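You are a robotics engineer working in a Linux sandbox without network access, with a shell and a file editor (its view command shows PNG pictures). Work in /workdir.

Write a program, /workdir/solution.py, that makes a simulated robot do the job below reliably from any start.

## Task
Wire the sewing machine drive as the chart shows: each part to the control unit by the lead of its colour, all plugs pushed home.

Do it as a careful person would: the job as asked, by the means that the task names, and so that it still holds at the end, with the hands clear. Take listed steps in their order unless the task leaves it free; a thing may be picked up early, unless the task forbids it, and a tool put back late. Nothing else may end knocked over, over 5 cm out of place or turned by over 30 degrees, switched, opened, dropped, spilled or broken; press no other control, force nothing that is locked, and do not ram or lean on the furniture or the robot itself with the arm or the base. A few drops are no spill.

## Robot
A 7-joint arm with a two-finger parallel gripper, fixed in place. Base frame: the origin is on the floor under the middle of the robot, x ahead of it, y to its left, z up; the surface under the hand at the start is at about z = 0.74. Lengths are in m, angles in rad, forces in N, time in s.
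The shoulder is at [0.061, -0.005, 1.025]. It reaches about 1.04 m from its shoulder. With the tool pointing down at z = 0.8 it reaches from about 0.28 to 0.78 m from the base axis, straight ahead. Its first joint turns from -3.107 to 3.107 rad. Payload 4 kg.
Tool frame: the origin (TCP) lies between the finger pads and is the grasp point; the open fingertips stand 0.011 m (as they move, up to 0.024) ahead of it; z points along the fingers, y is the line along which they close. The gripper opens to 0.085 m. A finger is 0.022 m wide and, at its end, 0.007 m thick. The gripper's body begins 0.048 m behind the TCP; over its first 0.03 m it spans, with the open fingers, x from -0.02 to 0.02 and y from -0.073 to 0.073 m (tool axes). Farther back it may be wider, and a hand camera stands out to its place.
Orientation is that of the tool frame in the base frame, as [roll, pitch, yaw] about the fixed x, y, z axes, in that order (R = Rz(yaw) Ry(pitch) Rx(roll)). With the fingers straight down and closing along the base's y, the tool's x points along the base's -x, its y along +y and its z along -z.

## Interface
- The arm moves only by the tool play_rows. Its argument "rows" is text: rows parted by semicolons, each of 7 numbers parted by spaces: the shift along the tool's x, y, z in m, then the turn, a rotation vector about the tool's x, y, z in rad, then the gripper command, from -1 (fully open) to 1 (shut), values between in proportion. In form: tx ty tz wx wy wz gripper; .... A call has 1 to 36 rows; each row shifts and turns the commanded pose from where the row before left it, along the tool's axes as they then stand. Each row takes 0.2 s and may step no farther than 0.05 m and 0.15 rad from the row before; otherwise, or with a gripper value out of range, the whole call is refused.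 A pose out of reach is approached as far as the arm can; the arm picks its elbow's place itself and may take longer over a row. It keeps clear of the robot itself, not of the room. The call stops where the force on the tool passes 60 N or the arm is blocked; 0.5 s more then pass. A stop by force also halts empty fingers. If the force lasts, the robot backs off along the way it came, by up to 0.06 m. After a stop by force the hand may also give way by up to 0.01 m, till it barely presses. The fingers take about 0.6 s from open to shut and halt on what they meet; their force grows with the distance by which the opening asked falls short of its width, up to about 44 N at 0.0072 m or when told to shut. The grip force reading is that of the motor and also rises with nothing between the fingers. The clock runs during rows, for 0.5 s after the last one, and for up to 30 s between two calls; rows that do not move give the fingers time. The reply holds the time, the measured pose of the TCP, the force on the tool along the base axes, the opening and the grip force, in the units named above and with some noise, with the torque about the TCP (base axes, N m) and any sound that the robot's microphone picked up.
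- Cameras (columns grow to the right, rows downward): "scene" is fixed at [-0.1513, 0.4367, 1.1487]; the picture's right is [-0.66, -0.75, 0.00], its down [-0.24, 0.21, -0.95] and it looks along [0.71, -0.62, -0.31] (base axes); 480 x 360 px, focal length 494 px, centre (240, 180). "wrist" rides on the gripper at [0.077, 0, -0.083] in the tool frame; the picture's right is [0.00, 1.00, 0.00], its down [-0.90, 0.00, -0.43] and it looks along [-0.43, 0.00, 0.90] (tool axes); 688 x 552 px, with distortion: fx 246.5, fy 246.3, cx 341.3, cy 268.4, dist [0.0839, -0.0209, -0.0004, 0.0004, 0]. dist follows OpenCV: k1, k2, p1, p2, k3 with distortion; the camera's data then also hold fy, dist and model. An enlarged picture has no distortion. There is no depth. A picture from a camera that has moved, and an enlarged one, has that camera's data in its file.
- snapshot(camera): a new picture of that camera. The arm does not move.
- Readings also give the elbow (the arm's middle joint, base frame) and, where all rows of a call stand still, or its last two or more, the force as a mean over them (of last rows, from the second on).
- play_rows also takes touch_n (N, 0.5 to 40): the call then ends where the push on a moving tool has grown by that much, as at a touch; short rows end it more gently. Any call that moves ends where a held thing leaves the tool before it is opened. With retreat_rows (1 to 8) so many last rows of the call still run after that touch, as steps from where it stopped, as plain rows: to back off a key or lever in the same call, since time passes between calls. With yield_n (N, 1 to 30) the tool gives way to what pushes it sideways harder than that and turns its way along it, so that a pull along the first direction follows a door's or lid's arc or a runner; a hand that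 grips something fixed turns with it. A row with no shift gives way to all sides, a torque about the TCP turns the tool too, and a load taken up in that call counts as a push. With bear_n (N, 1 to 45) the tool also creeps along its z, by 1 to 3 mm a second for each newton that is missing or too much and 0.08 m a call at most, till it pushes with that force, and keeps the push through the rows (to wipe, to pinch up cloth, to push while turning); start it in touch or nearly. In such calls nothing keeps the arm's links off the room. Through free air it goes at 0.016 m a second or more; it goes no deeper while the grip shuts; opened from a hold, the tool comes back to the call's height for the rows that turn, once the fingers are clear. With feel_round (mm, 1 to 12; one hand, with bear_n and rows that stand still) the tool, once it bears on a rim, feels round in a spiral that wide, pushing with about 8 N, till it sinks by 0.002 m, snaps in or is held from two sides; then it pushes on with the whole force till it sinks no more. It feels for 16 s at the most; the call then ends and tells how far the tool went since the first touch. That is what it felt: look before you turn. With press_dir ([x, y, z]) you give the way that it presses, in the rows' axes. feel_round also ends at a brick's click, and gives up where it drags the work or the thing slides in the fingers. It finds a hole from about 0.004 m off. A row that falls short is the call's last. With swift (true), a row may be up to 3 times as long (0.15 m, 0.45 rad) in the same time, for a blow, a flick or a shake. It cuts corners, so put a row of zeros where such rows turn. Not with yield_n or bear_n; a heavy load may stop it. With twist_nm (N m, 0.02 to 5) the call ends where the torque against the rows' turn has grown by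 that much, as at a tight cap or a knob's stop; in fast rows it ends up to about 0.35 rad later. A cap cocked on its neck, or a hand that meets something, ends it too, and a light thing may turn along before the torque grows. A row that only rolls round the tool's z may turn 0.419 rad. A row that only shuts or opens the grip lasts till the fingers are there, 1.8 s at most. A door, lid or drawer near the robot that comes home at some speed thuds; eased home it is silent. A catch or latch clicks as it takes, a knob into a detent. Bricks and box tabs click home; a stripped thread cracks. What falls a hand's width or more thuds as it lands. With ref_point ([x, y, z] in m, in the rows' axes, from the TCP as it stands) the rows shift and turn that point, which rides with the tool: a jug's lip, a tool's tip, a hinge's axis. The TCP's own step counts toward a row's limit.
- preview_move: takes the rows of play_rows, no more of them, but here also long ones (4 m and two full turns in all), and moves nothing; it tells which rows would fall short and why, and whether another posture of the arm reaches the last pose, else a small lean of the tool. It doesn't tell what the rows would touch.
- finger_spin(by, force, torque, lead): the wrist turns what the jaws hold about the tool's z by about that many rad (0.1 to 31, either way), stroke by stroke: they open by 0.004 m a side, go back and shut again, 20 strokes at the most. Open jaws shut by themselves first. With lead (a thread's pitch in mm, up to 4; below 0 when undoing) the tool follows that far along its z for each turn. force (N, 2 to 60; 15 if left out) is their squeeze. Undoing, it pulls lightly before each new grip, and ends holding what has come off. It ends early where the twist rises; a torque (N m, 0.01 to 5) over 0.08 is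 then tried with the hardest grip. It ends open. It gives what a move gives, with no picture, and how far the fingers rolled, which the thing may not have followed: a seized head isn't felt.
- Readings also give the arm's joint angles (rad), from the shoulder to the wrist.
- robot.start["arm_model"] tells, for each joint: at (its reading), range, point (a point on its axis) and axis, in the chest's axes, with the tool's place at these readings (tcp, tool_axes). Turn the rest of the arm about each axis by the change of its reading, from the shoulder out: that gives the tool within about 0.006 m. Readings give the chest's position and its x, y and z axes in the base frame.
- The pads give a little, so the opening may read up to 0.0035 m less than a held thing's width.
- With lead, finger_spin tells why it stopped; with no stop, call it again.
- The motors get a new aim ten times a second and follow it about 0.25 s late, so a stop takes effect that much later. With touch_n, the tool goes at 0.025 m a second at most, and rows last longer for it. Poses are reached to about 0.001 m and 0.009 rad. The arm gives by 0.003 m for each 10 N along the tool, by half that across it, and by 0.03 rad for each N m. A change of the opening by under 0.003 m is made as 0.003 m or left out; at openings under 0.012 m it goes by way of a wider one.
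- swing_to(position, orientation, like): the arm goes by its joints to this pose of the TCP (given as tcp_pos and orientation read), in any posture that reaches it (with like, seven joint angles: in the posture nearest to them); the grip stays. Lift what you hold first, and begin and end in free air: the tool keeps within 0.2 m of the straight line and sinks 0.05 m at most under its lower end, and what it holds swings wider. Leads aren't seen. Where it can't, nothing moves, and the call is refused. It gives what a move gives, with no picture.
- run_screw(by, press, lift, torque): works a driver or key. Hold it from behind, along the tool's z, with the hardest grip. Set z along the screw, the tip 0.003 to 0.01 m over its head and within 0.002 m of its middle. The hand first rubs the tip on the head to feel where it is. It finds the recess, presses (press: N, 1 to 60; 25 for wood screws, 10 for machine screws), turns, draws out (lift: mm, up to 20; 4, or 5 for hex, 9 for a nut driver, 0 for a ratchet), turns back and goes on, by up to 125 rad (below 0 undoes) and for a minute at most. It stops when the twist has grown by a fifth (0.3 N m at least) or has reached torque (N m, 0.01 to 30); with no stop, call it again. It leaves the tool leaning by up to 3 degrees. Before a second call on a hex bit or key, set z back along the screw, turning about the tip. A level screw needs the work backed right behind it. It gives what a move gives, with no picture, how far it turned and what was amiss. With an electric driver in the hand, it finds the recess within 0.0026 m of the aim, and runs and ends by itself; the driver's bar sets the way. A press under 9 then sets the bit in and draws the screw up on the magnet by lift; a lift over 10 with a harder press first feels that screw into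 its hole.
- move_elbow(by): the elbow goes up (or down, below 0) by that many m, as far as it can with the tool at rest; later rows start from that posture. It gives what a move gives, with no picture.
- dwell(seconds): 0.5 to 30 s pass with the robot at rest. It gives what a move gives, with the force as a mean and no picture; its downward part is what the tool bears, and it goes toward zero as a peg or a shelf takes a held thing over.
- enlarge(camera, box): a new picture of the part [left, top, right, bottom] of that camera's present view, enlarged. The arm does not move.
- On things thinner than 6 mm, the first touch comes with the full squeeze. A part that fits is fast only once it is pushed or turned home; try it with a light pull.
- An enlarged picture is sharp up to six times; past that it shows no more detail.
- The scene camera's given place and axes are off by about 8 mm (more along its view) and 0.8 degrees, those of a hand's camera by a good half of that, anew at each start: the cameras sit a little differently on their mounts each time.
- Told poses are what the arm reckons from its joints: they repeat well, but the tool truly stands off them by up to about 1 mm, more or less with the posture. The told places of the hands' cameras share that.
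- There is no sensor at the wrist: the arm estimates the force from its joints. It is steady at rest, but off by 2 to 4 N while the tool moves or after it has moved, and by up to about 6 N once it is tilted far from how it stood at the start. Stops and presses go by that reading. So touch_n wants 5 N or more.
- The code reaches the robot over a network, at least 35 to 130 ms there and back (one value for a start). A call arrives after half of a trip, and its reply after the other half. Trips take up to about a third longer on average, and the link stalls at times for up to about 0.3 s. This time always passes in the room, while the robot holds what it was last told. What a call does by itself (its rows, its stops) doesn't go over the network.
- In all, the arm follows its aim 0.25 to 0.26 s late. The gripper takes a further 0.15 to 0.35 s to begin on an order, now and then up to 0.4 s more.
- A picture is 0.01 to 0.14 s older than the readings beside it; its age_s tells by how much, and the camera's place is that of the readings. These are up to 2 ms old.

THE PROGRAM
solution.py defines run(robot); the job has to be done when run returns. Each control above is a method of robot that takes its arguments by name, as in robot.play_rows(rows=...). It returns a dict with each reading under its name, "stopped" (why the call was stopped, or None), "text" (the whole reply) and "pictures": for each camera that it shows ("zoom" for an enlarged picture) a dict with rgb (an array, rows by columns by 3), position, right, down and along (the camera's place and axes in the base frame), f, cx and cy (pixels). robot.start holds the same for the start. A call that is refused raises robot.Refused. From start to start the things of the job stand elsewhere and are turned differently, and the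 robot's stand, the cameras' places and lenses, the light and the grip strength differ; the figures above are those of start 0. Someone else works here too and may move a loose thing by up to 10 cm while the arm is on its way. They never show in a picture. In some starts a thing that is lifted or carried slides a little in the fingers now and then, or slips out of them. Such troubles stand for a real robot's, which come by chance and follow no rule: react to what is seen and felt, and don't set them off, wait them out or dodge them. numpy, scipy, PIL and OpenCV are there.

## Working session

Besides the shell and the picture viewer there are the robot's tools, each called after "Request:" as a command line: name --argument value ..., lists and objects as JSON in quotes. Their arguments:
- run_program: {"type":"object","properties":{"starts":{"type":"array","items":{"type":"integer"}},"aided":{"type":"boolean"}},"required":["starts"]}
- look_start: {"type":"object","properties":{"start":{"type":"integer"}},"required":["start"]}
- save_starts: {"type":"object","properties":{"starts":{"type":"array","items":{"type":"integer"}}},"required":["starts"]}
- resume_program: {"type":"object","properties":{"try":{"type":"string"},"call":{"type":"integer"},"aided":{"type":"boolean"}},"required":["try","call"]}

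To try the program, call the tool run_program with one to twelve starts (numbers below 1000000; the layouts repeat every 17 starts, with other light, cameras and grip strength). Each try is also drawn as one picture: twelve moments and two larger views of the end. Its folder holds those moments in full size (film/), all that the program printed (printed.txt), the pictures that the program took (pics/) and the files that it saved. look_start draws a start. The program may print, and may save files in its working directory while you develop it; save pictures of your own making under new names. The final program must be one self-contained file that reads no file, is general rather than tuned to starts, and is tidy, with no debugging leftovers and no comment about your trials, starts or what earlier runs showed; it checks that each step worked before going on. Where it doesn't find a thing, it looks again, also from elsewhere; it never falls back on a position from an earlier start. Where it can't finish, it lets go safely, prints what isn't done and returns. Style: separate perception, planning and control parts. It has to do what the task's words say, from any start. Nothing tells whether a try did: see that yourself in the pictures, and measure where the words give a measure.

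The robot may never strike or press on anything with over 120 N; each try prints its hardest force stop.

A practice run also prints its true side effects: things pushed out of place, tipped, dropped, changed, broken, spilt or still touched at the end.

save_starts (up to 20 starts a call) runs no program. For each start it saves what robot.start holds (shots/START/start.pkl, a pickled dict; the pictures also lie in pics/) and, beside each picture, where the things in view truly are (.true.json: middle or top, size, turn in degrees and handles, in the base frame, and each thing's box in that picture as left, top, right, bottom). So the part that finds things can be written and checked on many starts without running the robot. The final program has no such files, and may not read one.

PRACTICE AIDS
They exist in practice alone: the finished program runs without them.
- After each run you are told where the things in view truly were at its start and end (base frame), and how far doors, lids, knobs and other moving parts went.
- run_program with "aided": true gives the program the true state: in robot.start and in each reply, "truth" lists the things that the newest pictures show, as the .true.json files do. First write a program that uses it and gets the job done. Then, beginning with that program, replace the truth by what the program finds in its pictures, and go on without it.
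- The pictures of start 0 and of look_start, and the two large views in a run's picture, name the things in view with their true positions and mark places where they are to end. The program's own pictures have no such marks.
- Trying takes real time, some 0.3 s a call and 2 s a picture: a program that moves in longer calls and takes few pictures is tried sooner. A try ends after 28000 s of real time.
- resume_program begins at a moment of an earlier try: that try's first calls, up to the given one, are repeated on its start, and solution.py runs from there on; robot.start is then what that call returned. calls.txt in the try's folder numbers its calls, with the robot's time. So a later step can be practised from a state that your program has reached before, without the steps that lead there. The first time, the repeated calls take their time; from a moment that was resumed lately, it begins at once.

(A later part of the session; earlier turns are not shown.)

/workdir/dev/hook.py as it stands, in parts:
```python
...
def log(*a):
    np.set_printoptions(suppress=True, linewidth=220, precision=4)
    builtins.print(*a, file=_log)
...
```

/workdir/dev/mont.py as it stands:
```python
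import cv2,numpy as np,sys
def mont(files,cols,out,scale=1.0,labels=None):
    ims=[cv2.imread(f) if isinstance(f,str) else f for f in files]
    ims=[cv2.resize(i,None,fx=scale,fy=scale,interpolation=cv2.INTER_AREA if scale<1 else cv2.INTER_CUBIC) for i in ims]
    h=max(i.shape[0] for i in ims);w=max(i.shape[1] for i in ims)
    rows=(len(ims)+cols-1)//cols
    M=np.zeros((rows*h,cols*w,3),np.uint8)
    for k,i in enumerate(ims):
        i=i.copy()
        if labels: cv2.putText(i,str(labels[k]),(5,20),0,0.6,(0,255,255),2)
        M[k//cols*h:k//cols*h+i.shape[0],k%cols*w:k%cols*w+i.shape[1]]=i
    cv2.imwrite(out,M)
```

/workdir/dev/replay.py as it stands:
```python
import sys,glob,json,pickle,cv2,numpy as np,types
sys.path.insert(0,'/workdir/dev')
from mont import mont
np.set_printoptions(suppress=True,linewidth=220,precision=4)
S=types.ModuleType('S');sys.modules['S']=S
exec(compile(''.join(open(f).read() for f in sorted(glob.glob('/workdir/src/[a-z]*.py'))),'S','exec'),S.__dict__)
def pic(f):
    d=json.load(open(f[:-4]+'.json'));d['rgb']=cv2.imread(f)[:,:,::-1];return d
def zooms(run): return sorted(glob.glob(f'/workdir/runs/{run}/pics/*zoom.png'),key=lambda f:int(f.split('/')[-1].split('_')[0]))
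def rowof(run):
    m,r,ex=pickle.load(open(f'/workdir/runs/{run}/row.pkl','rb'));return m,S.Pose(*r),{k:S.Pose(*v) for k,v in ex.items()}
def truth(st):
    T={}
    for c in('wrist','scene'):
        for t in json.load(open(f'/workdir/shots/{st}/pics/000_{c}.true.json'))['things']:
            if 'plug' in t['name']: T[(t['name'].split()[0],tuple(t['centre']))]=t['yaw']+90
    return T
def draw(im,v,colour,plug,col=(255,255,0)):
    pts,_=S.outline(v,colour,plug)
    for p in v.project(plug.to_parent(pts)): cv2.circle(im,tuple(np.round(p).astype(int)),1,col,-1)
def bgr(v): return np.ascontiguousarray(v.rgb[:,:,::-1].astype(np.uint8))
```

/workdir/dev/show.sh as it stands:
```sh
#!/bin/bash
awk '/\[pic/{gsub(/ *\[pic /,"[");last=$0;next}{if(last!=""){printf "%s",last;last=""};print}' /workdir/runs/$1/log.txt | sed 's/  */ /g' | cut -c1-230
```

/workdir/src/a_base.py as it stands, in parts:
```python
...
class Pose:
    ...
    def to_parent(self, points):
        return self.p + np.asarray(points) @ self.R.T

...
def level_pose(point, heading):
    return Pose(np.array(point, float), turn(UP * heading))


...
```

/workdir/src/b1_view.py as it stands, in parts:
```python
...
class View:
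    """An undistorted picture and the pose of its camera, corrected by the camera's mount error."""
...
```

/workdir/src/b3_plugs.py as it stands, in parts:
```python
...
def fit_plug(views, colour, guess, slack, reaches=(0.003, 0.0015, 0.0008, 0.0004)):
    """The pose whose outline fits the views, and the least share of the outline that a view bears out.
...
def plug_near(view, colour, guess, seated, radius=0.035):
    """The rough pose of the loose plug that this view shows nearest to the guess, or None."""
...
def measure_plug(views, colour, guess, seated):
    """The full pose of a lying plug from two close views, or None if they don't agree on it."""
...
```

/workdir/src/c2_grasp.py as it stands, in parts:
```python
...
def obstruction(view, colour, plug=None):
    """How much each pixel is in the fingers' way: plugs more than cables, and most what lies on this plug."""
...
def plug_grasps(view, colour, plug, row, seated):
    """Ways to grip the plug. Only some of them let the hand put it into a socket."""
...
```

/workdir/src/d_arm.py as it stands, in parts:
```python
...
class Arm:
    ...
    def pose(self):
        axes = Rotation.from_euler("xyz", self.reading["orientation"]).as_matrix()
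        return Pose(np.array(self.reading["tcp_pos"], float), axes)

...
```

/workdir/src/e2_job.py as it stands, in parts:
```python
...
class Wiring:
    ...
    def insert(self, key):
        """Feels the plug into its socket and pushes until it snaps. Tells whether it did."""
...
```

Request:
run_program --starts '[0,13,4]'

```text
start 0: the program ran to its end; ended at 831 s after 534 calls; force stops 0; side effects: none; picture: runs/019_start0/film.png
truly, at the start (base frame, m): green lead middle [0.446, -0.425, 0.743]; green plug middle [0.39, -0.296, 0.746], turned 14.0 degrees; green plug middle [0.434, -0.284, 0.746], turned 14.0 degrees; blue lead middle [0.332, -0.365, 0.743]; blue plug middle [0.303, -0.225, 0.746], turned 2.0 degrees; blue plug middle [0.349, -0.224, 0.746], turned 2.0 degrees; yellow lead middle [0.409, -0.016, 0.743]; yellow plug middle [0.369, -0.149, 0.746], turned 166.0 degrees; yellow plug middle [0.413, -0.16, 0.746], turned 166.0 degrees; white lead middle [0.465, 0.156, 0.743]; white plug middle [0.462, 0.017, 0.746], turned -172.0 degrees; white plug middle [0.507, 0.023, 0.746], turned -172.0 degrees; red lead middle [0.542, -0.388, 0.743]; red plug middle [0.493, -0.273, 0.746], turned 35.0 degrees; red plug middle [0.531, -0.246, 0.746], turned 35.0 degrees; wiring chart middle [0.823, -0.114, 0.873], turned -85.0 degrees
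truly, at the end (base frame, m): green lead middle [0.438, 0.079, 0.76]; green plug middle [0.56, 0.205, 0.782], turned -90.0 degrees; green plug middle [0.56, -0.046, 0.783], turned -90.0 degrees; blue lead middle [0.47, 0.022, 0.766]; blue plug middle [0.561, 0.055, 0.782], turned -90.0 degrees; blue plug middle [0.561, -0.088, 0.782], turned -90.0 degrees; yellow lead middle [0.43, -0.233, 0.76]; yellow plug middle [0.56, -0.304, 0.782], turned -92.0 degrees; yellow plug middle [0.56, -0.131, 0.782], turned -88.0 degrees; white lead middle [0.441, -0.312, 0.763]; white plug middle [0.557, -0.494, 0.782], turned -93.0 degrees; white plug middle [0.463, -0.198, 0.749], turned -107.0 degrees; red lead middle [0.422, -0.339, 0.759]; red plug middle [0.558, -0.405, 0.782], turned -91.0 degrees; red plug middle [0.414, -0.183, 0.749], turned 29.0 degrees
9 home {'green': 1, 'blue': 0, 'yellow': 0, 'white': 0, 'red': 4}

start 13: the program ran to its end; ended at 685 s after 446 calls; force stops 0; side effects: none; picture: runs/019_start13/film.png
truly, at the start (base frame, m): green lead middle [0.688, 0.05, 0.743]; green plug middle [0.55, 0.083, 0.746], turned 67.0 degrees; green plug middle [0.568, 0.126, 0.746], turned 67.0 degrees; blue lead middle [0.565, 0.05, 0.743]; blue plug middle [0.464, 0.151, 0.746], turned 36.0 degrees; blue plug middle [0.501, 0.177, 0.746], turned 36.0 degrees; yellow lead middle [0.297, 0.288, 0.743]; yellow plug middle [0.41, 0.203, 0.746], turned -117.0 degrees; yellow plug middle [0.431, 0.244, 0.746], turned -117.0 degrees; white lead middle [0.237, 0.472, 0.743]; white plug middle [0.366, 0.419, 0.746], turned -103.0 degrees; white plug middle [0.376, 0.464, 0.746], turned -103.0 degrees; red lead middle [0.591, 0.205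, 0.743]; red plug middle [0.47, 0.275, 0.746], turned 50.0 degrees; red plug middle [0.499, 0.31, 0.746], turned 50.0 degrees
truly, at the end (base frame, m): green lead middle [0.348, 0.351, 0.75]; green plug middle [0.485, 0.351, 0.746], turned -82.0 degrees; green plug middle [0.464, 0.399, 0.782], turned -46.0 degrees; blue lead middle [0.368, 0.321, 0.76]; blue plug middle [0.393, 0.471, 0.781], turned -45.0 degrees; blue plug middle [0.494, 0.37, 0.782], turned -45.0 degrees; yellow lead middle [0.47, 0.221, 0.763]; yellow plug middle [0.646, 0.216, 0.782], turned -47.0 degrees; yellow plug middle [0.523, 0.34, 0.782], turned -45.0 degrees; white lead middle [0.237, 0.472, 0.743]; white plug middle [0.366, 0.419, 0.746], turned -103.0 degrees; white plug middle [0.376, 0.464, 0.746], turned -103.0 degrees; red lead middle [0.592, 0.206, 0.743]; red plug middle [0.47, 0.276, 0.746], turned 49.0 degrees; red plug middle [0.5, 0.311, 0.746], turned 55.0 degrees
5 home {'green': 4, 'blue': 0, 'yellow': 0, 'white': 1, 'red': 1}

start 4: the program crashed; ended at 538 s after 368 calls; force stops 0; side effects: none; picture: runs/019_start4/film.png
truly, at the start (base frame, m): green lead middle [0.637, 0.114, 0.745]; green plug middle [0.513, 0.188, 0.747], turned 50.0 degrees; green plug middle [0.533, 0.198, 0.751], turned 65.0 degrees; blue lead middle [0.585, 0.022, 0.743]; blue plug middle [0.468, 0.102, 0.746], turned 46.0 degrees; blue plug middle [0.499, 0.135, 0.746], turned 46.0 degrees; yellow lead middle [0.327, 0.313, 0.743]; yellow plug middle [0.406, 0.196, 0.746], turned -136.0 degrees; yellow plug middle [0.44, 0.228, 0.746], turned -136.0 degrees; white lead middle [0.354, 0.441, 0.743]; white plug middle [0.46, 0.349, 0.746], turned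 -121.0 degrees; white plug middle [0.484, 0.389, 0.746], turned -121.0 degrees; red lead middle [0.579, 0.166, 0.743]; red plug middle [0.496, 0.28, 0.746], turned 26.0 degrees; red plug middle [0.539, 0.297, 0.746], turned 31.0 degrees
truly, at the end (base frame, m): green lead middle [0.323, 0.438, 0.758]; green plug middle [0.322, 0.612, 0.782], turned -45.0 degrees; green plug middle [0.499, 0.435, 0.782], turned -46.0 degrees; blue lead middle [0.656, 0.238, 0.792]; blue plug middle [0.852, 0.093, 0.757], turned -125.0 degrees; blue plug middle [0.53, 0.405, 0.782], turned -44.0 degrees; yellow lead middle [0.531, 0.214, 0.76]; yellow plug middle [0.68, 0.25, 0.782], turned -47.0 degrees; yellow plug middle [0.559, 0.375, 0.782], turned -45.0 degrees; white lead middle [0.61, 0.122, 0.76]; white plug middle [0.813, 0.113, 0.783], turned -45.0 degrees; white plug middle [0.486, 0.303, 0.749], turned 19.0 degrees; red lead middle [0.608, 0.154, 0.779]; red plug middle [0.616, 0.314, 0.782], turned 135.0 degrees; red plug middle [0.752, 0.18, 0.782], turned -46.0 degrees
Traceback (most recent call last):
  File "solution.py", line 1315, in run
    wiring.run()
    ~~~~~~~~~~^^
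  File "solution.py", line 1286, in run
    self.survey()
    ~~~~~~~~~~~^^
  File "solution.py", line 1093, in survey
    self.travel(survey_viewpoint(self.row, side), 0.2)
    ~~~~~~~~~~~^^^^^^^^^^^^^^^^^^^^^^^^^^^^^^^^^^^^^^^
  File "solution.py", line 1078, in travel
    raise Setback(reason)
<run_path>.Setback: out of reach
```

```bash
cd /workdir && dev/show.sh 019_start0
```

```text
[21]mount [ 0.006 -0.0027 0.008 0.0024 -0.0002 0.0006] 10 sockets
[24]survey t=81 g[(-139,-156,104),(-184,-167,104)] b[(-223,-95,92),(-269,-97,91)] y[(-204,-17,-104),(-159,-28,-104)] w[(-111,147,-81),(-66,153,-81)] r[(-81,-143,125),(-43,-117,123)]
 map 0
STEP ('red', 'part')
[26] measure red [0.91 0.91] [ 0.53 -0.2455 0.7452] [ 0.4 -0.2 125.4]
 grasp cost 141 direct False open 23 [10. -0. 0.] down [-1. -0. 1.] [-0.2 0.2 -0.2]
 put down at [-100. -91. 6.]
[29]survey t=120 g[(-183,-167,104),(-139,-156,103)] b[(-223,-95,92),(-269,-97,91)] y[(-204,-17,-105),(-159,-28,-104)] w[(-111,147,-81),(-66,153,-81)] r[(-102,-93,114),(-74,-197,90)]
 map 1
STEP ('white', 'unit')
[31] measure white [0.91 0.91] [0.5068 0.022 0.745 ] [ 0.1 -0.6 -81.8]
 grasp cost 19 direct True open 23 [0. 0. 0.] down [3. 1. 0.] [0.5 0.4 0.4]
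[32] held 0.61 [0.63 0.73 0.91 0.18] slide 0.6 side -0.5 pitch 0
[33] held 0.44 [0.63 0.21 0.59 0.38] slide -0.1 side 0.2 pitch 1
 stop: stopped in row 3: it sank and bears again, or is held from two sides; the commanded pose is now the measured one 
 feel [ 2.7 -0.1 1.7] [-10. 3. 3.] SNAP t=151
 press [ 3.1 -0.2 2. ] [-18. 3. 7.] t=153
 eased [ 2.7 -0.2 1.6] [-5. 2. 3.] t=154
[34] gap 0 0.93 [-0.4 -0.3 0.6]
 RESULT ('white', 'unit') True 0.4
[37]survey t=169 g[(-184,-168,104),(-139,-156,104)] b[(-223,-95,92),(-269,-97,92)] y[(-204,-17,-105),(-160,-28,-106)] w[(-113,96,61)] r[(-102,-93,114),(-74,-198,90)]
 map 2
STEP ('white', 'part')
[39] measure white [0.72 0.71] [ 0.4593 -0.0337 0.7454] [ 0.2 2.1 61.3]
 grasp cost 0 direct True open 23 [0. 0. 0.] down [-1. 0. 1.] [-0.5 0.1 0.1]
[40] held 0.76 [0.9 0.96 0.94 0.25] slide 0.4 side 0.0 pitch 0
[41] held 0.39 [0.68 0.57 0.28 0.03] slide 0.1 side -0.5 pitch 0
 stop: stopped in row 3: it sank and bears again, or is held from two sides; the commanded pose is now the measured one 
 feel [ 0.9 -0.7 1.5] [-10. 2. 1.] SNAP t=202
 press [ 1.1 -0.9 1.6] [-18. 7. 3.] t=205
 eased [ 0.8 -0.7 1.4] [-4. 1. -2.] t=206
[42] gap 0 0.96 [-0.7 -0.1 0.4]
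 RESULT ('white', 'part') True 0.7
[45]survey t=220 g[(-139,-156,104),(-183,-167,104)] b[(-223,-95,92),(-269,-97,92)] y[(-204,-17,-105),(-159,-28,-105)] r[(-102,-93,114),(-79,-128,107)]
 map 3
STEP ('red', 'part')
[47] measure red [0.72 0.7 ] [ 0.4938 -0.2584 0.7452] [ -0. -0.4 107.9]
 grasp cost 125 direct True open 23 [0. 0. 0.] down [ 1. -1. 3.] [0.3 0. 0.5]
[48] held 0.51 [0.63 0.33 0.74 0.43] slide 1.9 side 0.2 pitch 0
[49] held 0.80 [0.87 0.87 0.94 0.57] slide -0.7 side -0.2 pitch 1
 stop: stopped in row 3: it sank and bears again, or is held from two sides; the commanded pose is now the measured one 
 feel [ 2.4 -0.4 1.2] [-13. 0. 2.] SNAP t=251
 press [ 2.6 -0.5 1.4] [-19. 2. 5.] t=253
 eased [ 2.4 -0.4 1.2] [-4. -2. 2.] t=254
[50] gap 0 0.62 [-0.4 -0.2 0.2]
 RESULT ('red', 'part') True 0.4
[53]survey t=268 g[(-139,-156,103),(-183,-168,104)] b[(-223,-95,92),(-270,-97,86)] y[(-204,-17,-105),(-159,-28,-106)] r[(-94,-95,100)]
 map 4
STEP ('red', 'unit')
[55] measure red [0.78 0.78] [ 0.4787 -0.2249 0.7448] [-0. -0.9 97.2]
 grasp cost 5 direct True open 23 [0. 0. 0.] down [0. 2. 2.] [ 0.6 -0.6 -0.6]
[56] held 0.58 [0.76 0.67 0.79 0.13] slide 0.5 side 0.5 pitch 0
 stop: stopped in row 10: the arm was blocked; the commanded pose is now the measured one 
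 SETBACK stopped in row 10: the arm was blocked; the commanded pose is now the measured one
 put down at [-101. -40. 6.]
[59]survey t=305 g[(-139,-156,104),(-183,-167,104)] b[(-223,-95,92),(-270,-97,86)] y[(-204,-17,-104),(-159,-28,-106)] r[(-91,-57,109)]
 map 5
STEP ('red', 'unit')
[60] SETBACK the plug is no longer where it was
[63]survey t=325 g[(-139,-156,104),(-183,-167,104)] b[(-223,-95,92),(-270,-97,86)] y[(-204,-17,-105),(-159,-28,-106)] r[(-91,-57,110)]
 map 6
STEP ('red', 'unit')
[64] SETBACK the plug is no longer where it was
[67]survey t=345 g[(-139,-156,104),(-183,-167,104)] b[(-223,-95,92),(-270,-97,87)] y[(-204,-17,-105),(-159,-28,-106)] r[(-91,-57,111)]
 map 7
STEP ('green', 'unit')
[69] measure green [0.95 0.67 0.95 0.71] [ 0.4343 -0.2852 0.7449] [ 0.4 -1.4 104.4]
 grasp cost 2 direct True open 26 [0. 0. 0.] down [ 1. -3. -1.] [-0.1 0.6 -0.6]
[70] held 0.28 [0.69 0.46 0. 0.01] slide 0.6 side 0.2 pitch 1
 SETBACK the plug isn't in the fingers as it should be
 put down at [-113. -107. 6.]
 stop: stopped in row 6: the held thing left the tool; the commanded pose is now the measured one 
[73]survey t=376 g[(-128,-140,101),(-184,-168,105)] b[(-223,-95,92),(-270,-97,86)] y[(-204,-17,-105),(-159,-28,-105)] r[(-82,-67,104)]
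 map 8
STEP ('yellow', 'unit')
[75] measure yellow [0.95 0.7 0.95 0.66] [ 0.4129 -0.159 0.7446] [ -0. -1. -105.3]
 grasp cost 0 direct True open 26 [0. 0. 0.] down [-1. -2. -0.] [ 0.6 0.2 -0.2]
[76] held 0.72 [0.71 0.85 0.9 0.48] slide 0.6 side 0.0 pitch 2
[77] held 0.74 [0.85 0.84 0.86 0.4 ] slide -0.1 side 0.0 pitch 0
 stop: stopped in row 3: it sank and bears again, or is held from two sides; the commanded pose is now the measured one 
 feel [1.5 0.1 1.2] [-11. 1. 2.] SNAP t=409
 press [1.7 0.1 1.3] [-18. 2. 5.] t=412
 eased [1.6 0.1 1.1] [-5. -0. 1.] t=413
[78] gap 0 0.74 [-0.5 -0.3 0.6]
 RESULT ('yellow', 'unit') True 0.5
[81]survey t=428 g[(-128,-140,101),(-183,-167,105)] b[(-223,-95,92),(-269,-97,87)] y[(-232,-61,-113)] r[(-82,-67,104)]
 map 9
STEP ('yellow', 'part')
[83] measure yellow [0.95 0.72 0.95 0.72] [ 0.3399 -0.1919 0.7451] [ -0. -0.6 -112.6]
 grasp cost 15 direct True open 26 [-9. -0. -0.] down [-0. -0. -0.] [-0.1 -0.4 0.3]
[84] held 0.67 [0.78 0.87 0.93 0.1 ] slide 0.4 side 0.2 pitch 0
[85] held 0.69 [0.9 0.92 0.82 0.12] slide 0.0 side -0.5 pitch 0
 stop: stopped in row 3: it sank and bears again, or is held from two sides; the commanded pose is now the measured one 
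 feel [ 2.6 -0.2 1.5] [-10. 1. 3.] SNAP t=458
 press [ 3.2 -0.5 1.7] [-16. 4. 6.] t=461
 eased [ 2.8 -0.3 1. ] [-4. 2. 2.] t=462
[86] gap 0 0.62 [-0.6 -0.1 0.5]
 RESULT ('yellow', 'part') True 0.6
[89]survey t=477 g[(-183,-168,105),(-127,-138,102)] b[(-223,-95,93),(-270,-97,87)] r[(-82,-67,104)]
 map 10
STEP ('blue', 'unit')
[91] measure blue [0.91 0.91] [ 0.3496 -0.2246 0.7444] [ 0.2 -1.9 93.2]
 stop: stopped in row 6: the force on the tool changed by as much as was asked; the commanded pose now lies on the row's line, as far along as the tool got 
 grasp cost 61 direct True open 19 [0. 0. 0.] down [ 0. -0. 1.] [ 0.3 -1.1 4.9]
[92] held 0.37 [0.88 0.14 0.2 0.41] slide 1.9 side 0.0 pitch 4
[93] held 0.77 [0.84 0.9 0.96 0.41] slide -0.2 side -0.2 pitch -2
 stop: stopped in row 3: it sank and bears again, or is held from two sides; the commanded pose is now the measured one 
 feel [ 2.3 -0.2 1. ] [-10. -1. 3.] SNAP t=510
 press [2.9 0.1 0.9] [-17. -0. 9.] t=512
 eased [2.5 0.1 0.4] [-5. -1. 3.] t=513
[94] gap 0 0.62 [-0.3 0. 0.2]
 RESULT ('blue', 'unit') True 0.3
[97]survey t=528 g[(-183,-167,104),(-127,-139,102)] b[(-305,-70,170)] r[(-74,-67,100)]
 map 11
STEP ('blue', 'part')
[99] measure blue [0.95 0.95] [ 0.2673 -0.2002 0.7475] [ 32. 2.5 172.4]
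 grasp cost 136 direct False open 23 [-17. 0. 1.] down [1. 1. 0.] [ 0.1 -0.5 0.1]
 put down at [-204. -33. 6.]
 stop: stopped in row 5: the force on the tool changed by as much as was asked; the commanded pose now lies on the row's line, as far along as the tool got 
[102]survey t=574 g[(-184,-167,104),(-129,-140,102)] b[(-181,-79,24)] r[(-74,-67,99)]
 map 12
STEP ('blue', 'part')
[104] measure blue [0.59 0.61] [ 0.3922 -0.2082 0.7483] [36.5 3.7 23.1]
 stop: stopped in row 6: the force on the tool changed by as much as was asked; the commanded pose now lies on the row's line, as far along as the tool got 
 grasp cost 153 direct True open 23 [0. 0. 0.] down [-0. -1. -1.] [-0.7 -0.4 1.6]
[105] held 0.55 [0.69 0.68 0.49 0.36] slide -0.5 side 0.0 pitch 0
[106] held 0.78 [0.88 0.93 0.97 0.36] slide 0.0 side 0.0 pitch -1
 stop: stopped in row 3: it sank and bears again, or is held from two sides; the commanded pose is now the measured one 
 feel [-1.1 0.5 2.8] [-10. -0. 2.] SNAP t=603
 press [-0.8 0.4 3.2] [-18. 1. 4.] t=605
 eased [-1. 0.4 2.9] [-4. 0. 2.] t=606
[107] gap 0 0.62 [-0.3 -0.2 0.2]
 RESULT ('blue', 'part') True 0.3
[110]survey t=621 g[(-183,-167,104),(-128,-139,103)] r[(-74,-67,99)]
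 map 13
STEP ('red', 'unit')
[112] measure red [0.95 0.95] [ 0.4994 -0.1962 0.7454] [ 0.2 1.8 99.9]
[113] grasp cost 118 direct False open 13 [0. 0. 0.] down [ 2. -1. 1.] [-0.7 -0. 0.6]
 put down at [-123. -82. 6.]
 stop: stopped in row 5: the force on the tool changed by as much as was asked; the commanded pose now lies on the row's line, as far along as the tool got 
[116]survey t=660 g[(-184,-167,103),(-128,-139,103)]
 map 14
STEP ('green', 'part')
[118] measure green [0.82 0.58 0.82 0.52] [ 0.3898 -0.2964 0.7445] [ 0.9 -1.1 104.1]
 grasp cost 34 direct True open 22 [0. 0. 0.] down [-1. -1. -2.] [-0.2 0.2 0.3]
[119] held 0.50 [0.6 0.6 0.77 0.08] slide 0.7 side 0.0 pitch 0
[120] held 0.71 [0.74 0.92 0.85 0.4 ] slide 0.5 side -0.5 pitch 2
 stop: stopped in row 3: it sank and bears again, or is held from two sides; the commanded pose is now the measured one 
 feel [1.6 0.2 1.1] [-9. -0. 1.] SNAP t=691
 press [1.9 0.2 1.3] [-16. -2. 3.] t=693
 eased [1.7 0.2 1. ] [-4. 1. -0.] t=694
[121] gap 0 0.62 [-0.4 0.3 0.4]
 RESULT ('green', 'part') True 0.4
[124]survey t=708 g[(-175,132,-35)] r[(-85,-31,94)]
 map 15
STEP ('green', 'unit')
[126] measure green [0.95 0.73 0.95 0.72] [0.3977 0.0013 0.7463] [ 12.4 -0.3 -34.1]
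 grasp cost 45 direct True open 22 [-9. -0. 0.] down [ 0. -1. 0.] [-0.4 -0.8 -0.1]
[127] held 0.62 [0.7 0.74 0.9 0.19] slide 0.2 side -0.2 pitch -2
[128] held 0.66 [0.81 0.91 0.88 0.06] slide 0.1 side -0.2 pitch 0
 stop: stopped in row 3: it sank and bears again, or is held from two sides; the commanded pose is now the measured one 
 feel [ 3.1 -0.4 1.9] [-13. -0. 2.] SNAP t=740
 press [ 3.9 -0.7 1.8] [-16. -1. 6.] t=742
 eased [ 3.6 -0.7 1.4] [-5. -1. 1.] t=743
[129] gap 0 0.77 [-0.2 -0.6 0.2]
 RESULT ('green', 'unit') True 0.2
[132]survey t=758 r[(-85,-32,95)]
 map 16
STEP ('red', 'unit')
[134] measure red [0.76 0.75] [ 0.488 -0.1618 0.7445] [ 0.3 -0.7 94.4]
[135] grasp cost 65 direct False open 13 [0. 0. 0.] down [ 1. -0. 0.] [-0.1 -0.4 -0.5]
 put down at [-164. -102. 6.]
 stop: stopped in row 6: the force on the tool changed by as much as was asked; the commanded pose now lies on the row's line, as far along as the tool got 
[138]survey t=798 r[(-139,-60,117)]
 map 17
STEP ('red', 'unit')
[140] measure red [0.95 0.95] [ 0.4331 -0.1897 0.7485] [ -1.8 1. 117.4]
 grasp cost 4 direct True open 23 [-3. 0. -0.] down [4. 0. 3.] [1.6 0.3 0.7]
[141] held 0.49 [0.67 0.53 0.69 0.11] slide 1.6 side 0.5 pitch 0
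 stop: stopped in row 11: the held thing left the tool; the commanded pose is now the measured one 
 SETBACK stopped in row 11: the held thing left the tool; the commanded pose is now the measured one
[144]survey t=830 r[(-158,-54,120)]
 map 18
```

```bash
cd /workdir && cat > dev/maps.py <<'E'
import sys,glob
sys.path.insert(0,'/workdir/dev')
from mont import mont
import cv2
fs=sorted(glob.glob(f'/workdir/runs/{sys.argv[1]}/map*.png'))
idx=[int(a) for a in sys.argv[2:]] or range(len(fs))
mont([cv2.imread(fs[i])[:340,150:1150] for i in idx],3,'/workdir/dev/m1.png',0.48,list(idx))
E
python dev/maps.py 019_start0
```

```text
(no output)
```

View /workdir/dev/m1.png

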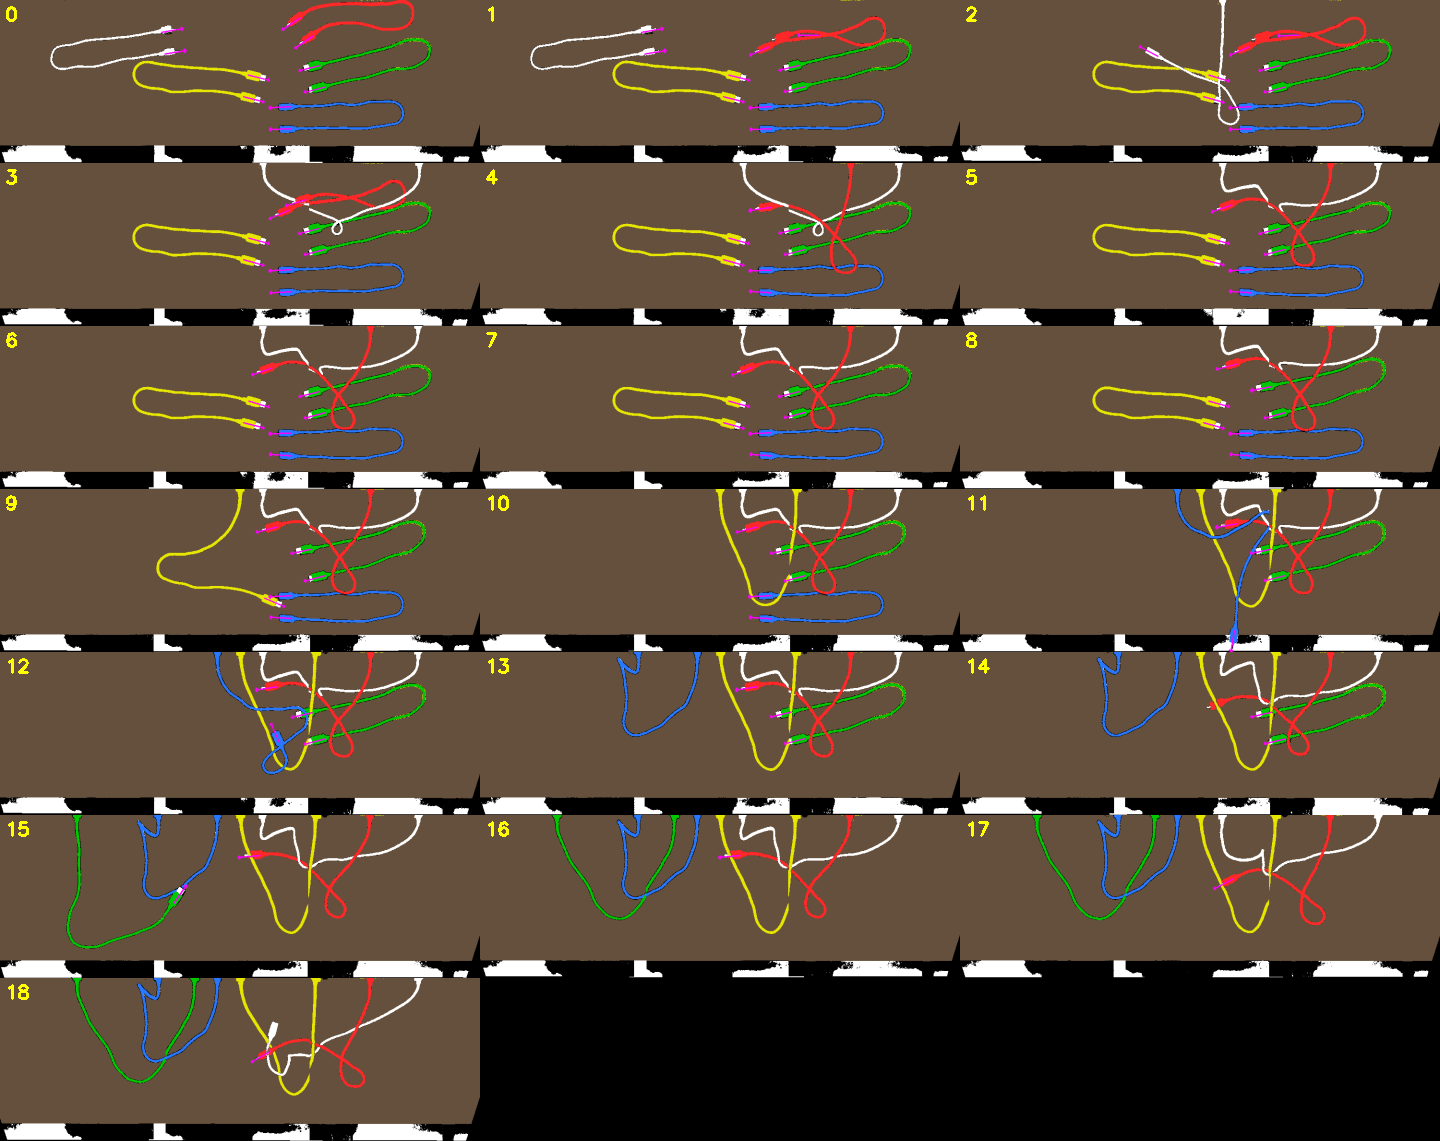

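```bash
cd /workdir && cat > dev/show.sh <<'E'
#!/bin/bash
awk '/\[pic/{gsub(/ *\[pic /,"[");last=$0;next}{if(last!=""){printf "%s",last;last=""};print}' /workdir/runs/$1/log.txt | sed 's/  */ /g; s/; the commanded pose.*//; s/stopped in row/row/; s/the force on the tool changed by as much as was asked/touch/' | grep -v -E '^ (press|eased|map)|it sank and' | cut -c1-200
E
dev/show.sh 019_start13 | grep -v -E "held 0.[5-9]|gap 0 0.[5-9]"; python dev/maps.py 019_start13
```

```text
[21]mount [ 0.0008 0.0007 0.0074 -0.003 -0.0059 0.0104] 10 sockets
[24]survey t=84 g[(-130,-185,111),(-173,-203,113)] b[(-141,-102,80),(-189,-94,82)] y[(-146,-2,-73),(-189,-16,-73)] w[(-29,190,-61),(-68,166,-60)] r[(-96,-9,96),(-51,-5,97)]
STEP ('white', 'unit')
 SETBACK no place to look from
[27]survey t=97 g[(-130,-185,111),(-173,-203,112)] b[(-141,-102,80),(-188,-94,81)] y[(-189,-16,-73),(-146,-1,-72)] w[(-29,191,-62),(-67,166,-59)] r[(-96,-9,96),(-50,-5,95)]
STEP ('red', 'part')
 SETBACK no place to look from
[30]survey t=110 g[(-173,-203,112),(-130,-185,111)] b[(-141,-102,80),(-188,-94,81)] y[(-146,-2,-72),(-190,-16,-73)] w[(-30,191,-57),(-68,166,-60)] r[(-51,-5,95),(-96,-9,95)]
STEP ('green', 'unit')
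[32] measure green [0.95 0.68 0.95 0.69] [0.5688 0.1247 0.7454] [ -0.3 -2.2 156.9]
 grasp cost 13 direct True open 26 [-6. 0. -0.] down [-0. -0. 1.] [ 0.5 0.1 -0.8]
 feel [-4. -0.5 2.5] [-7. 1. 3.] t=145
 RESULT ('green', 'unit') True 0.9
[38]survey t=164 g[(-192,-196,-127)] b[(-141,-102,79),(-188,-94,81)] y[(-146,-2,-73),(-190,-15,-73)] w[(-31,191,-57),(-68,166,-59)] r[(-96,-8,93),(-50,-5,96)]
STEP ('green', 'part')
[40] measure green [0.97 0.56 0.97 0.56] [0.5349 0.0706 0.7479] [-19.6 3.6 -82.3]
[41] grasp cost 48 direct False open 13 [0. 0. 0.] down [-1. 1. 1.] [ 0.2 0.6 -0.2]
 put down at [-118. -176. 6.]
[44]survey t=202 g[(-151,-234,-108)] b[(-141,-102,79),(-188,-94,81)] y[(-190,-15,-73),(-146,-2,-73)] w[(-30,191,-57),(-68,166,-59)] r[(-97,-8,92),(-51,-5,96)]
STEP ('green', 'part')
[46] measure green [0.95 0.68 0.95 0.69] [0.5912 0.0736 0.7445] [ 0. 0.2 -63. ]
[47] grasp cost 24 direct False open 18 [0. 0. 0.] down [-1. 0. -0.] [-0.1 0. -0.2]
 put down at [-123. -51. 6.]
[50]survey t=241 g[(-134,-139,-85)] b[(-188,-94,81),(-144,-101,79)] y[(-189,-16,-73),(-146,-2,-73)] w[(-29,190,-61),(-67,166,-60)] r[(-96,-9,94),(-49,-5,100)]
STEP ('green', 'part')
[52] measure green [0.95 0.63 0.95 0.61] [0.5359 0.1554 0.7473] [ -2.1 10.5 -39.8]
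[53] grasp cost 18 direct False open 18 [0. 0. 0.] down [0. 1. 0.] [-0.3 0.1 -0.1]
 put down at [-124. 57. 6.]
[56]survey t=281 g[(-108,-19,-84)] b[(-146,-101,80),(-189,-94,81)] y[(-190,-16,-73),(-146,-2,-73)] w[(-29,191,-62),(-69,167,-58)] r[(-49,-5,100),(-96,-8,95)]
STEP ('green', 'part')
[58] measure green [0.29 0.89 0.29 0.89] [0.4697 0.2585 0.7478] [ 89.8 4.2 -37.5]
[59] grasp cost 7 direct False open 18 [0. 0. 0.] down [ 1. -2. -0.] [-0.3 0.1 -0.1]
 put down at [-102. 133. 6.]
[62]survey t=320 g[(-102,72,-103)] b[(-146,-101,80),(-189,-94,82)] y[(-146,-2,-73),(-190,-16,-73)] w[(-29,191,-62),(-68,166,-59)] r[(-96,-8,95),(-49,-5,100)]
STEP ('green', 'part')
[64] measure green [0.6 0.01 0.6 0.95] [0.4109 0.3244 0.7545] [116.5 10. -47.9]
 grasp cost 145 direct False open 23 [-6. -0. 1.] down [ 1. -0. -0.] [0.5 0.4 0.2]
 put down at [-138. 85. 6.]
[67]survey t=354 g[(-30,29,-32)] b[(-144,-101,78),(-188,-97,81)] y[(-146,-2,-71),(-190,-16,-73)] w[(-29,191,-62),(-68,166,-60)] r[(-95,-9,95),(-49,-5,99)]
STEP ('green', 'part')
 SETBACK no place to look from
[70]survey t=367 g[(-30,29,-32)] b[(-146,-101,80),(-188,-94,80)] y[(-146,-2,-72),(-189,-16,-73)] w[(-30,191,-57),(-68,166,-60)] r[(-96,-9,95),(-49,-5,100)]
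STEP ('green', 'part')
 SETBACK no place to look from
[73]survey t=381 g[(-30,29,-31)] b[(-144,-101,78),(-188,-96,81)] y[(-146,-1,-72),(-190,-15,-72)] w[(-30,191,-56),(-68,166,-59)] r[(-96,-9,94),(-49,-5,99)]
STEP ('green', 'part')
 SETBACK no place to look from
[76]survey t=394 g[(-30,29,-32)] b[(-146,-101,79),(-189,-95,81)] y[(-190,-16,-74),(-146,-2,-72)] w[(-30,191,-56),(-68,166,-59)] r[(-96,-9,95),(-49,-5,100)]
STEP ('yellow', 'unit')
[78] measure yellow [0.94 0.67 0.94 0.7 ] [0.4309 0.2444 0.7445] [ 0.5 -1.5 -27.7]
 grasp cost 21 direct True open 26 [0. 0. 0.] down [ 0. -0. 0.] [-0.1 0.6 -0.6]
 feel [ 1.8 -0.1 0.7] [-10. -1. 1.] SNAP t=425
 RESULT ('yellow', 'unit') True 0.7
[84]survey t=444 g[(-35,36,-35)] b[(-144,-102,78),(-189,-94,82)] y[(-196,-53,-81)] w[(-29,191,-60),(-68,166,-59)] r[(-96,-8,94),(-49,-4,102)]
STEP ('yellow', 'part')
[86] measure yellow [0.95 0.62 0.95 0.75] [0.4315 0.1725 0.747 ] [ 14.9 -4. -36.8]
 grasp cost 24 direct True open 26 [0. 0. 0.] down [ 0. -0. 0.] [-0.8 0.3 -0.6]
 feel [ 2.3 -0.5 0.5] [-10. 1. 2.] SNAP t=481
 RESULT ('yellow', 'part') True 0.3
[92]survey t=498 g[(-34,36,-35)] b[(-146,-101,79),(-188,-94,81)] w[(-30,191,-57),(-67,166,-59)] r[(-95,-8,95),(-46,-19,102)]
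STEP ('blue', 'unit')
[94] measure blue [0.95 0.95] [0.4993 0.1747 0.7449] [ 0.1 -1.9 123.1]
 grasp cost 1 direct True open 23 [0. 0. 0.] down [ 1. -1. -2.] [ 0.6 0.1 -0.7]
 feel [1.9 0.3 0.6] [-11. 0. 2.] SNAP t=529
 RESULT ('blue', 'unit') True -0.1
[100]survey t=548 g[(-33,35,-36)] b[(-175,-70,-110)] w[(-30,191,-57),(-67,166,-59)] r[(-95,-9,96),(-49,-4,100)]
STEP ('blue', 'part')
[102] measure blue [0.83 0.83] [0.4594 0.1742 0.7444] [ 0.1 -1.1 -65.1]
 grasp cost 176 direct False open 23 [15. 0. 0.] down [ 1. -1. 0.] [-0.3 0.2 -0.2]
 put down at [-164. -128. 6.]
[105]survey t=582 g[(-34,35,-36)] b[(-164,-127,-94)] w[(-29,191,-62),(-68,166,-60)] r[(-95,-8,95),(-49,-6,100)]
STEP ('blue', 'part')
[107] measure blue [0.86 0.86] [0.5077 0.1422 0.7438] [ 0.1 -0.6 -50.1]
[108] grasp cost 11 direct False open 18 [0. 0. 0.] down [0. 0. 0.] [ 0.1 -0.7 -0.3]
 put down at [-206. -131. 6.]
[111]survey t=621 g[(-33,35,-36)] b[(-205,-194,-107)] w[(-30,191,-57),(-68,166,-59)] r[(-96,-8,95),(-49,-5,100)]
STEP ('blue', 'part')
[113] measure blue [0.95 0.95] [0.5242 0.0652 0.7439] [ 0.3 -0.5 -61.9]
 grasp cost 135 direct True open 23 [-9. 0. 0.] down [ 0. -2. -1.] [-0.1 -0.7 0.1]
[115] held 0.38 [0.58 0.5 0.19 0.27] slide 0.1 side -0.5 pitch -1
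 feel [-1.3 1.1 1.1] [-10. 1. 2.] t=653
 RESULT ('blue', 'part') True 0.7
[119]survey t=671 g[(-33,35,-36)] w[(-68,167,-55),(-31,191,-57)] r[(-95,-8,95),(-49,-5,99)]
STEP ('green', 'part')
 SETBACK no place to look from
[122]survey t=684 g[(-33,35,-35)] w[(-30,191,-57),(-68,166,-58)] r[(-95,-9,95),(-49,-5,101)]
```

View /workdir/dev/m1.png

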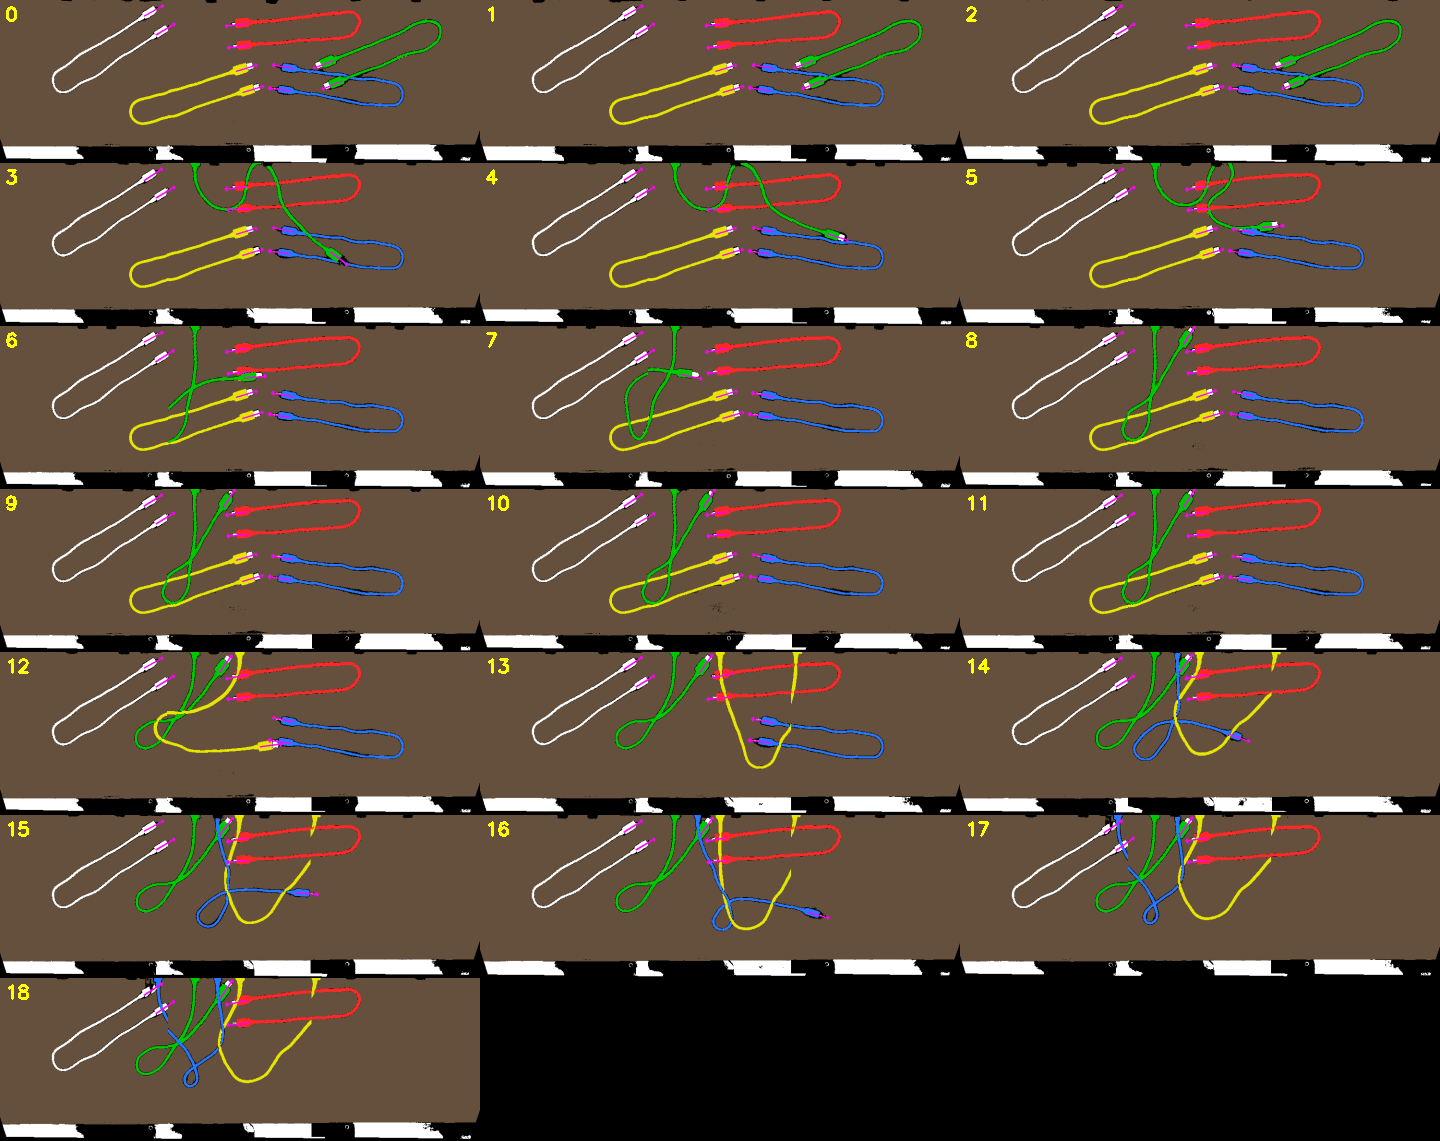

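```bash
cd /workdir && dev/show.sh 019_start4 | grep -v -E "held 0.[5-9]|gap 0 0.[5-9]" | sed 's/^\(\[[0-9]*\]survey t=[0-9]*\).*/\1/'; python dev/maps.py 019_start4; cat > dev/t9.py <<'E'
from replay import *
S.log=lambda *a:None
run='019_start13'; Z=zooms(run); m,row,so=rowof(run)
ims=[]
for c,i,u,v_,h in [('green',39,-192,-196,-127),('green',45,-151,-234,-108),('green',51,-134,-139,-85),('blue',106,-164,-127,-94)]:
    vs=[S.View(pic(Z[j]),m) for j in (i,i+1)]
    g=S.level_pose(row.to_parent([u/1e3,v_/1e3,0.0065]),row.heading+np.radians(h))
    p=S.plug_near(vs[0],c,g,[])
    f,s=S.fit_plug(vs[:1],c,p,[0.01,0.01,0.0005,0.05,0.05,0.3])
    f=S.measure_plug(vs,c,S.level_pose(f.p,f.heading),[])
    G=sorted(S.plug_grasps(vs[0],c,f,row,[]),key=lambda g:g.cost)
    print([(round(g.cost),bool(g.fit_to_insert)) for g in G[:5]])
    a,b=S.obstruction(vs[0],c,f)
    ims+=[bgr(vs[0]),np.dstack([np.clip(a*80,0,255),np.clip(a*80,0,255),np.clip(b*60,0,255)]).astype(np.uint8)]
mont(ims,4,'dev/m2.png',0.5)
E
python dev/t9.py
```

```text
[21]mount [ 0.0023 -0.0011 -0.0019 -0.0007 -0.0049 0.0022] 10 sockets
[24]survey t=77
STEP ('white', 'unit')
 SETBACK no place to look from
[27]survey t=90
STEP ('red', 'part')
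[29] measure red [0.95 0.95] [0.5375 0.2987 0.7446] [ 0.1 -2. 120.9]
 grasp cost 0 direct True open 23 [0. 0. 0.] down [-1. 3. 0.] [-0.4 0.9 0. ]
 feel [ 2.3 -0.5 1.1] [-9. 4. 3.] SNAP t=118
 RESULT ('red', 'part') True 0.3
[35]survey t=135
STEP ('red', 'unit')
[37] measure red [0.95 0.95] [0.4681 0.2628 0.7453] [ -0.2 -6.8 136.3]
 grasp cost 0 direct True open 23 [0. 0. 0.] down [ 2. -1. 1.] [ 0.2 0.6 -0.4]
 feel [ 0.7 -1. 3. ] [-14. -0. 2.] t=169
 stop: row 13: the arm was blocked
 behind 0.0075 [ 5. -1.3 -3.6] [-30. 8. 7.] True
 RESULT ('red', 'unit') False 0.9
[44]survey t=203
STEP ('green', 'unit')
[46] measure green [0.89 0.67 0.89 0.66] [0.5261 0.1966 0.7451] [ -0.9 -1. 151. ]
[47] grasp cost 22 direct False open 18 [0. 0. 0.] down [-1. -0. 1.] [-0.4 -0.7 -0.6]
 put down at [-122. -69. 6.]
[50]survey t=241
STEP ('green', 'unit')
[52] measure green [0.95 0.7 0.95 0.72] [0.4992 0.2766 0.7444] [ -0.2 -0.9 136.6]
 grasp cost 0 direct True open 26 [0. 0. 0.] down [ 0. -1. -0.] [ 0.1 -0.4 -0.9]
[53] held 0.49 [0.81 0.57 0.51 0.11] slide 0.6 side 0.5 pitch 1
 feel [ 0.6 -0.1 0.7] [-10. 0. 2.] t=271
 RESULT ('green', 'unit') True 1.1
[58]survey t=289
STEP ('green', 'part')
[60] measure green [0.95 0.72 0.95 0.71] [0.4663 0.172 0.744 ] [ -0.2 -1.8 143. ]
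 grasp cost 0 direct True open 26 [0. 0. 0.] down [ 2. -2. 0.] [ 0.2 -0.2 0.1]
 feel [0.8 0.4 1. ] [-9. -1. 1.] t=322
 RESULT ('green', 'part') True 0.7
[66]survey t=339
STEP ('yellow', 'unit')
[68] measure yellow [0.95 0.67 0.95 0.67] [0.4389 0.2292 0.7443] [ 0.3 -1.6 -46.4]
 grasp cost 0 direct True open 26 [0. 0. 0.] down [ 0. -0. 2.] [-0.8 1.1 -0.7]
 feel [-1.1 -0. 1.9] [-14. 1. 2.] t=371
 RESULT ('yellow', 'unit') True 1.2
[74]survey t=389
STEP ('yellow', 'part')
[76] measure yellow [0.94 0.69 0.94 0.67] [0.4256 0.1536 0.7442] [ 0.2 -1.6 -54.2]
 grasp cost 0 direct True open 26 [0. 0. 0.] down [ 0. -1. 3.] [ 0. 0.7 -0.5]
 feel [-1.6 0.1 1.8] [-12. -1. -0.] t=421
 stop: row 13: the arm was blocked
 behind 0.0081 [ 4.5 -0.8 -0.9] [-25. 3. 11.] False
 RESULT ('yellow', 'part') False 1.7
[83]survey t=454
STEP ('blue', 'unit')
[85] measure blue [0.85 0.84] [0.5003 0.1347 0.7448] [ 0.1 -1.8 135.4]
 grasp cost 14 direct True open 23 [-9. -0. 0.] down [ 1. 2. -1.] [-0.2 0.4 0. ]
 feel [1.9 0. 0.2] [-8. 0. 4.] SNAP t=483
 RESULT ('blue', 'unit') True 0.2
[91]survey t=501
STEP ('white', 'part')
[93] measure white [0.76 0.76] [0.4605 0.3495 0.745 ] [ -0.5 -1.7 -31.5]
 grasp cost 0 direct True open 23 [0. 0. 0.] down [-1. -2. -1.] [0.7 0.2 0.6]
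[95] held 0.40 [0.94 0.47 0.06 0.14] slide 0.1 side 0.5 pitch -1
 feel [-1.1 -0.9 3.6] [-15. -1. 2.] t=530
 stop: out of reach [0.089, 1.454, -0.754, 0.035, -2.51, -1.569, 0.672]
 stop: out of reach [0.077, 1.375, -0.763, 0.086, -2.489, -1.604, 0.648]
 SETBACK out of reach
 stop: out of reach [0.089, 1.33, -0.778, 0.021, -2.473, -1.689, 0.67]
[(287, False), (287, False), (303, False), (303, False), (304, False)]
[(363, False), (363, False), (379, False), (379, False), (382, False)]
[(1021, False), (1021, False), (1037, False), (1037, False), (1041, False)]
[(307, False), (307, False), (323, False), (323, False), (323, False)]
```

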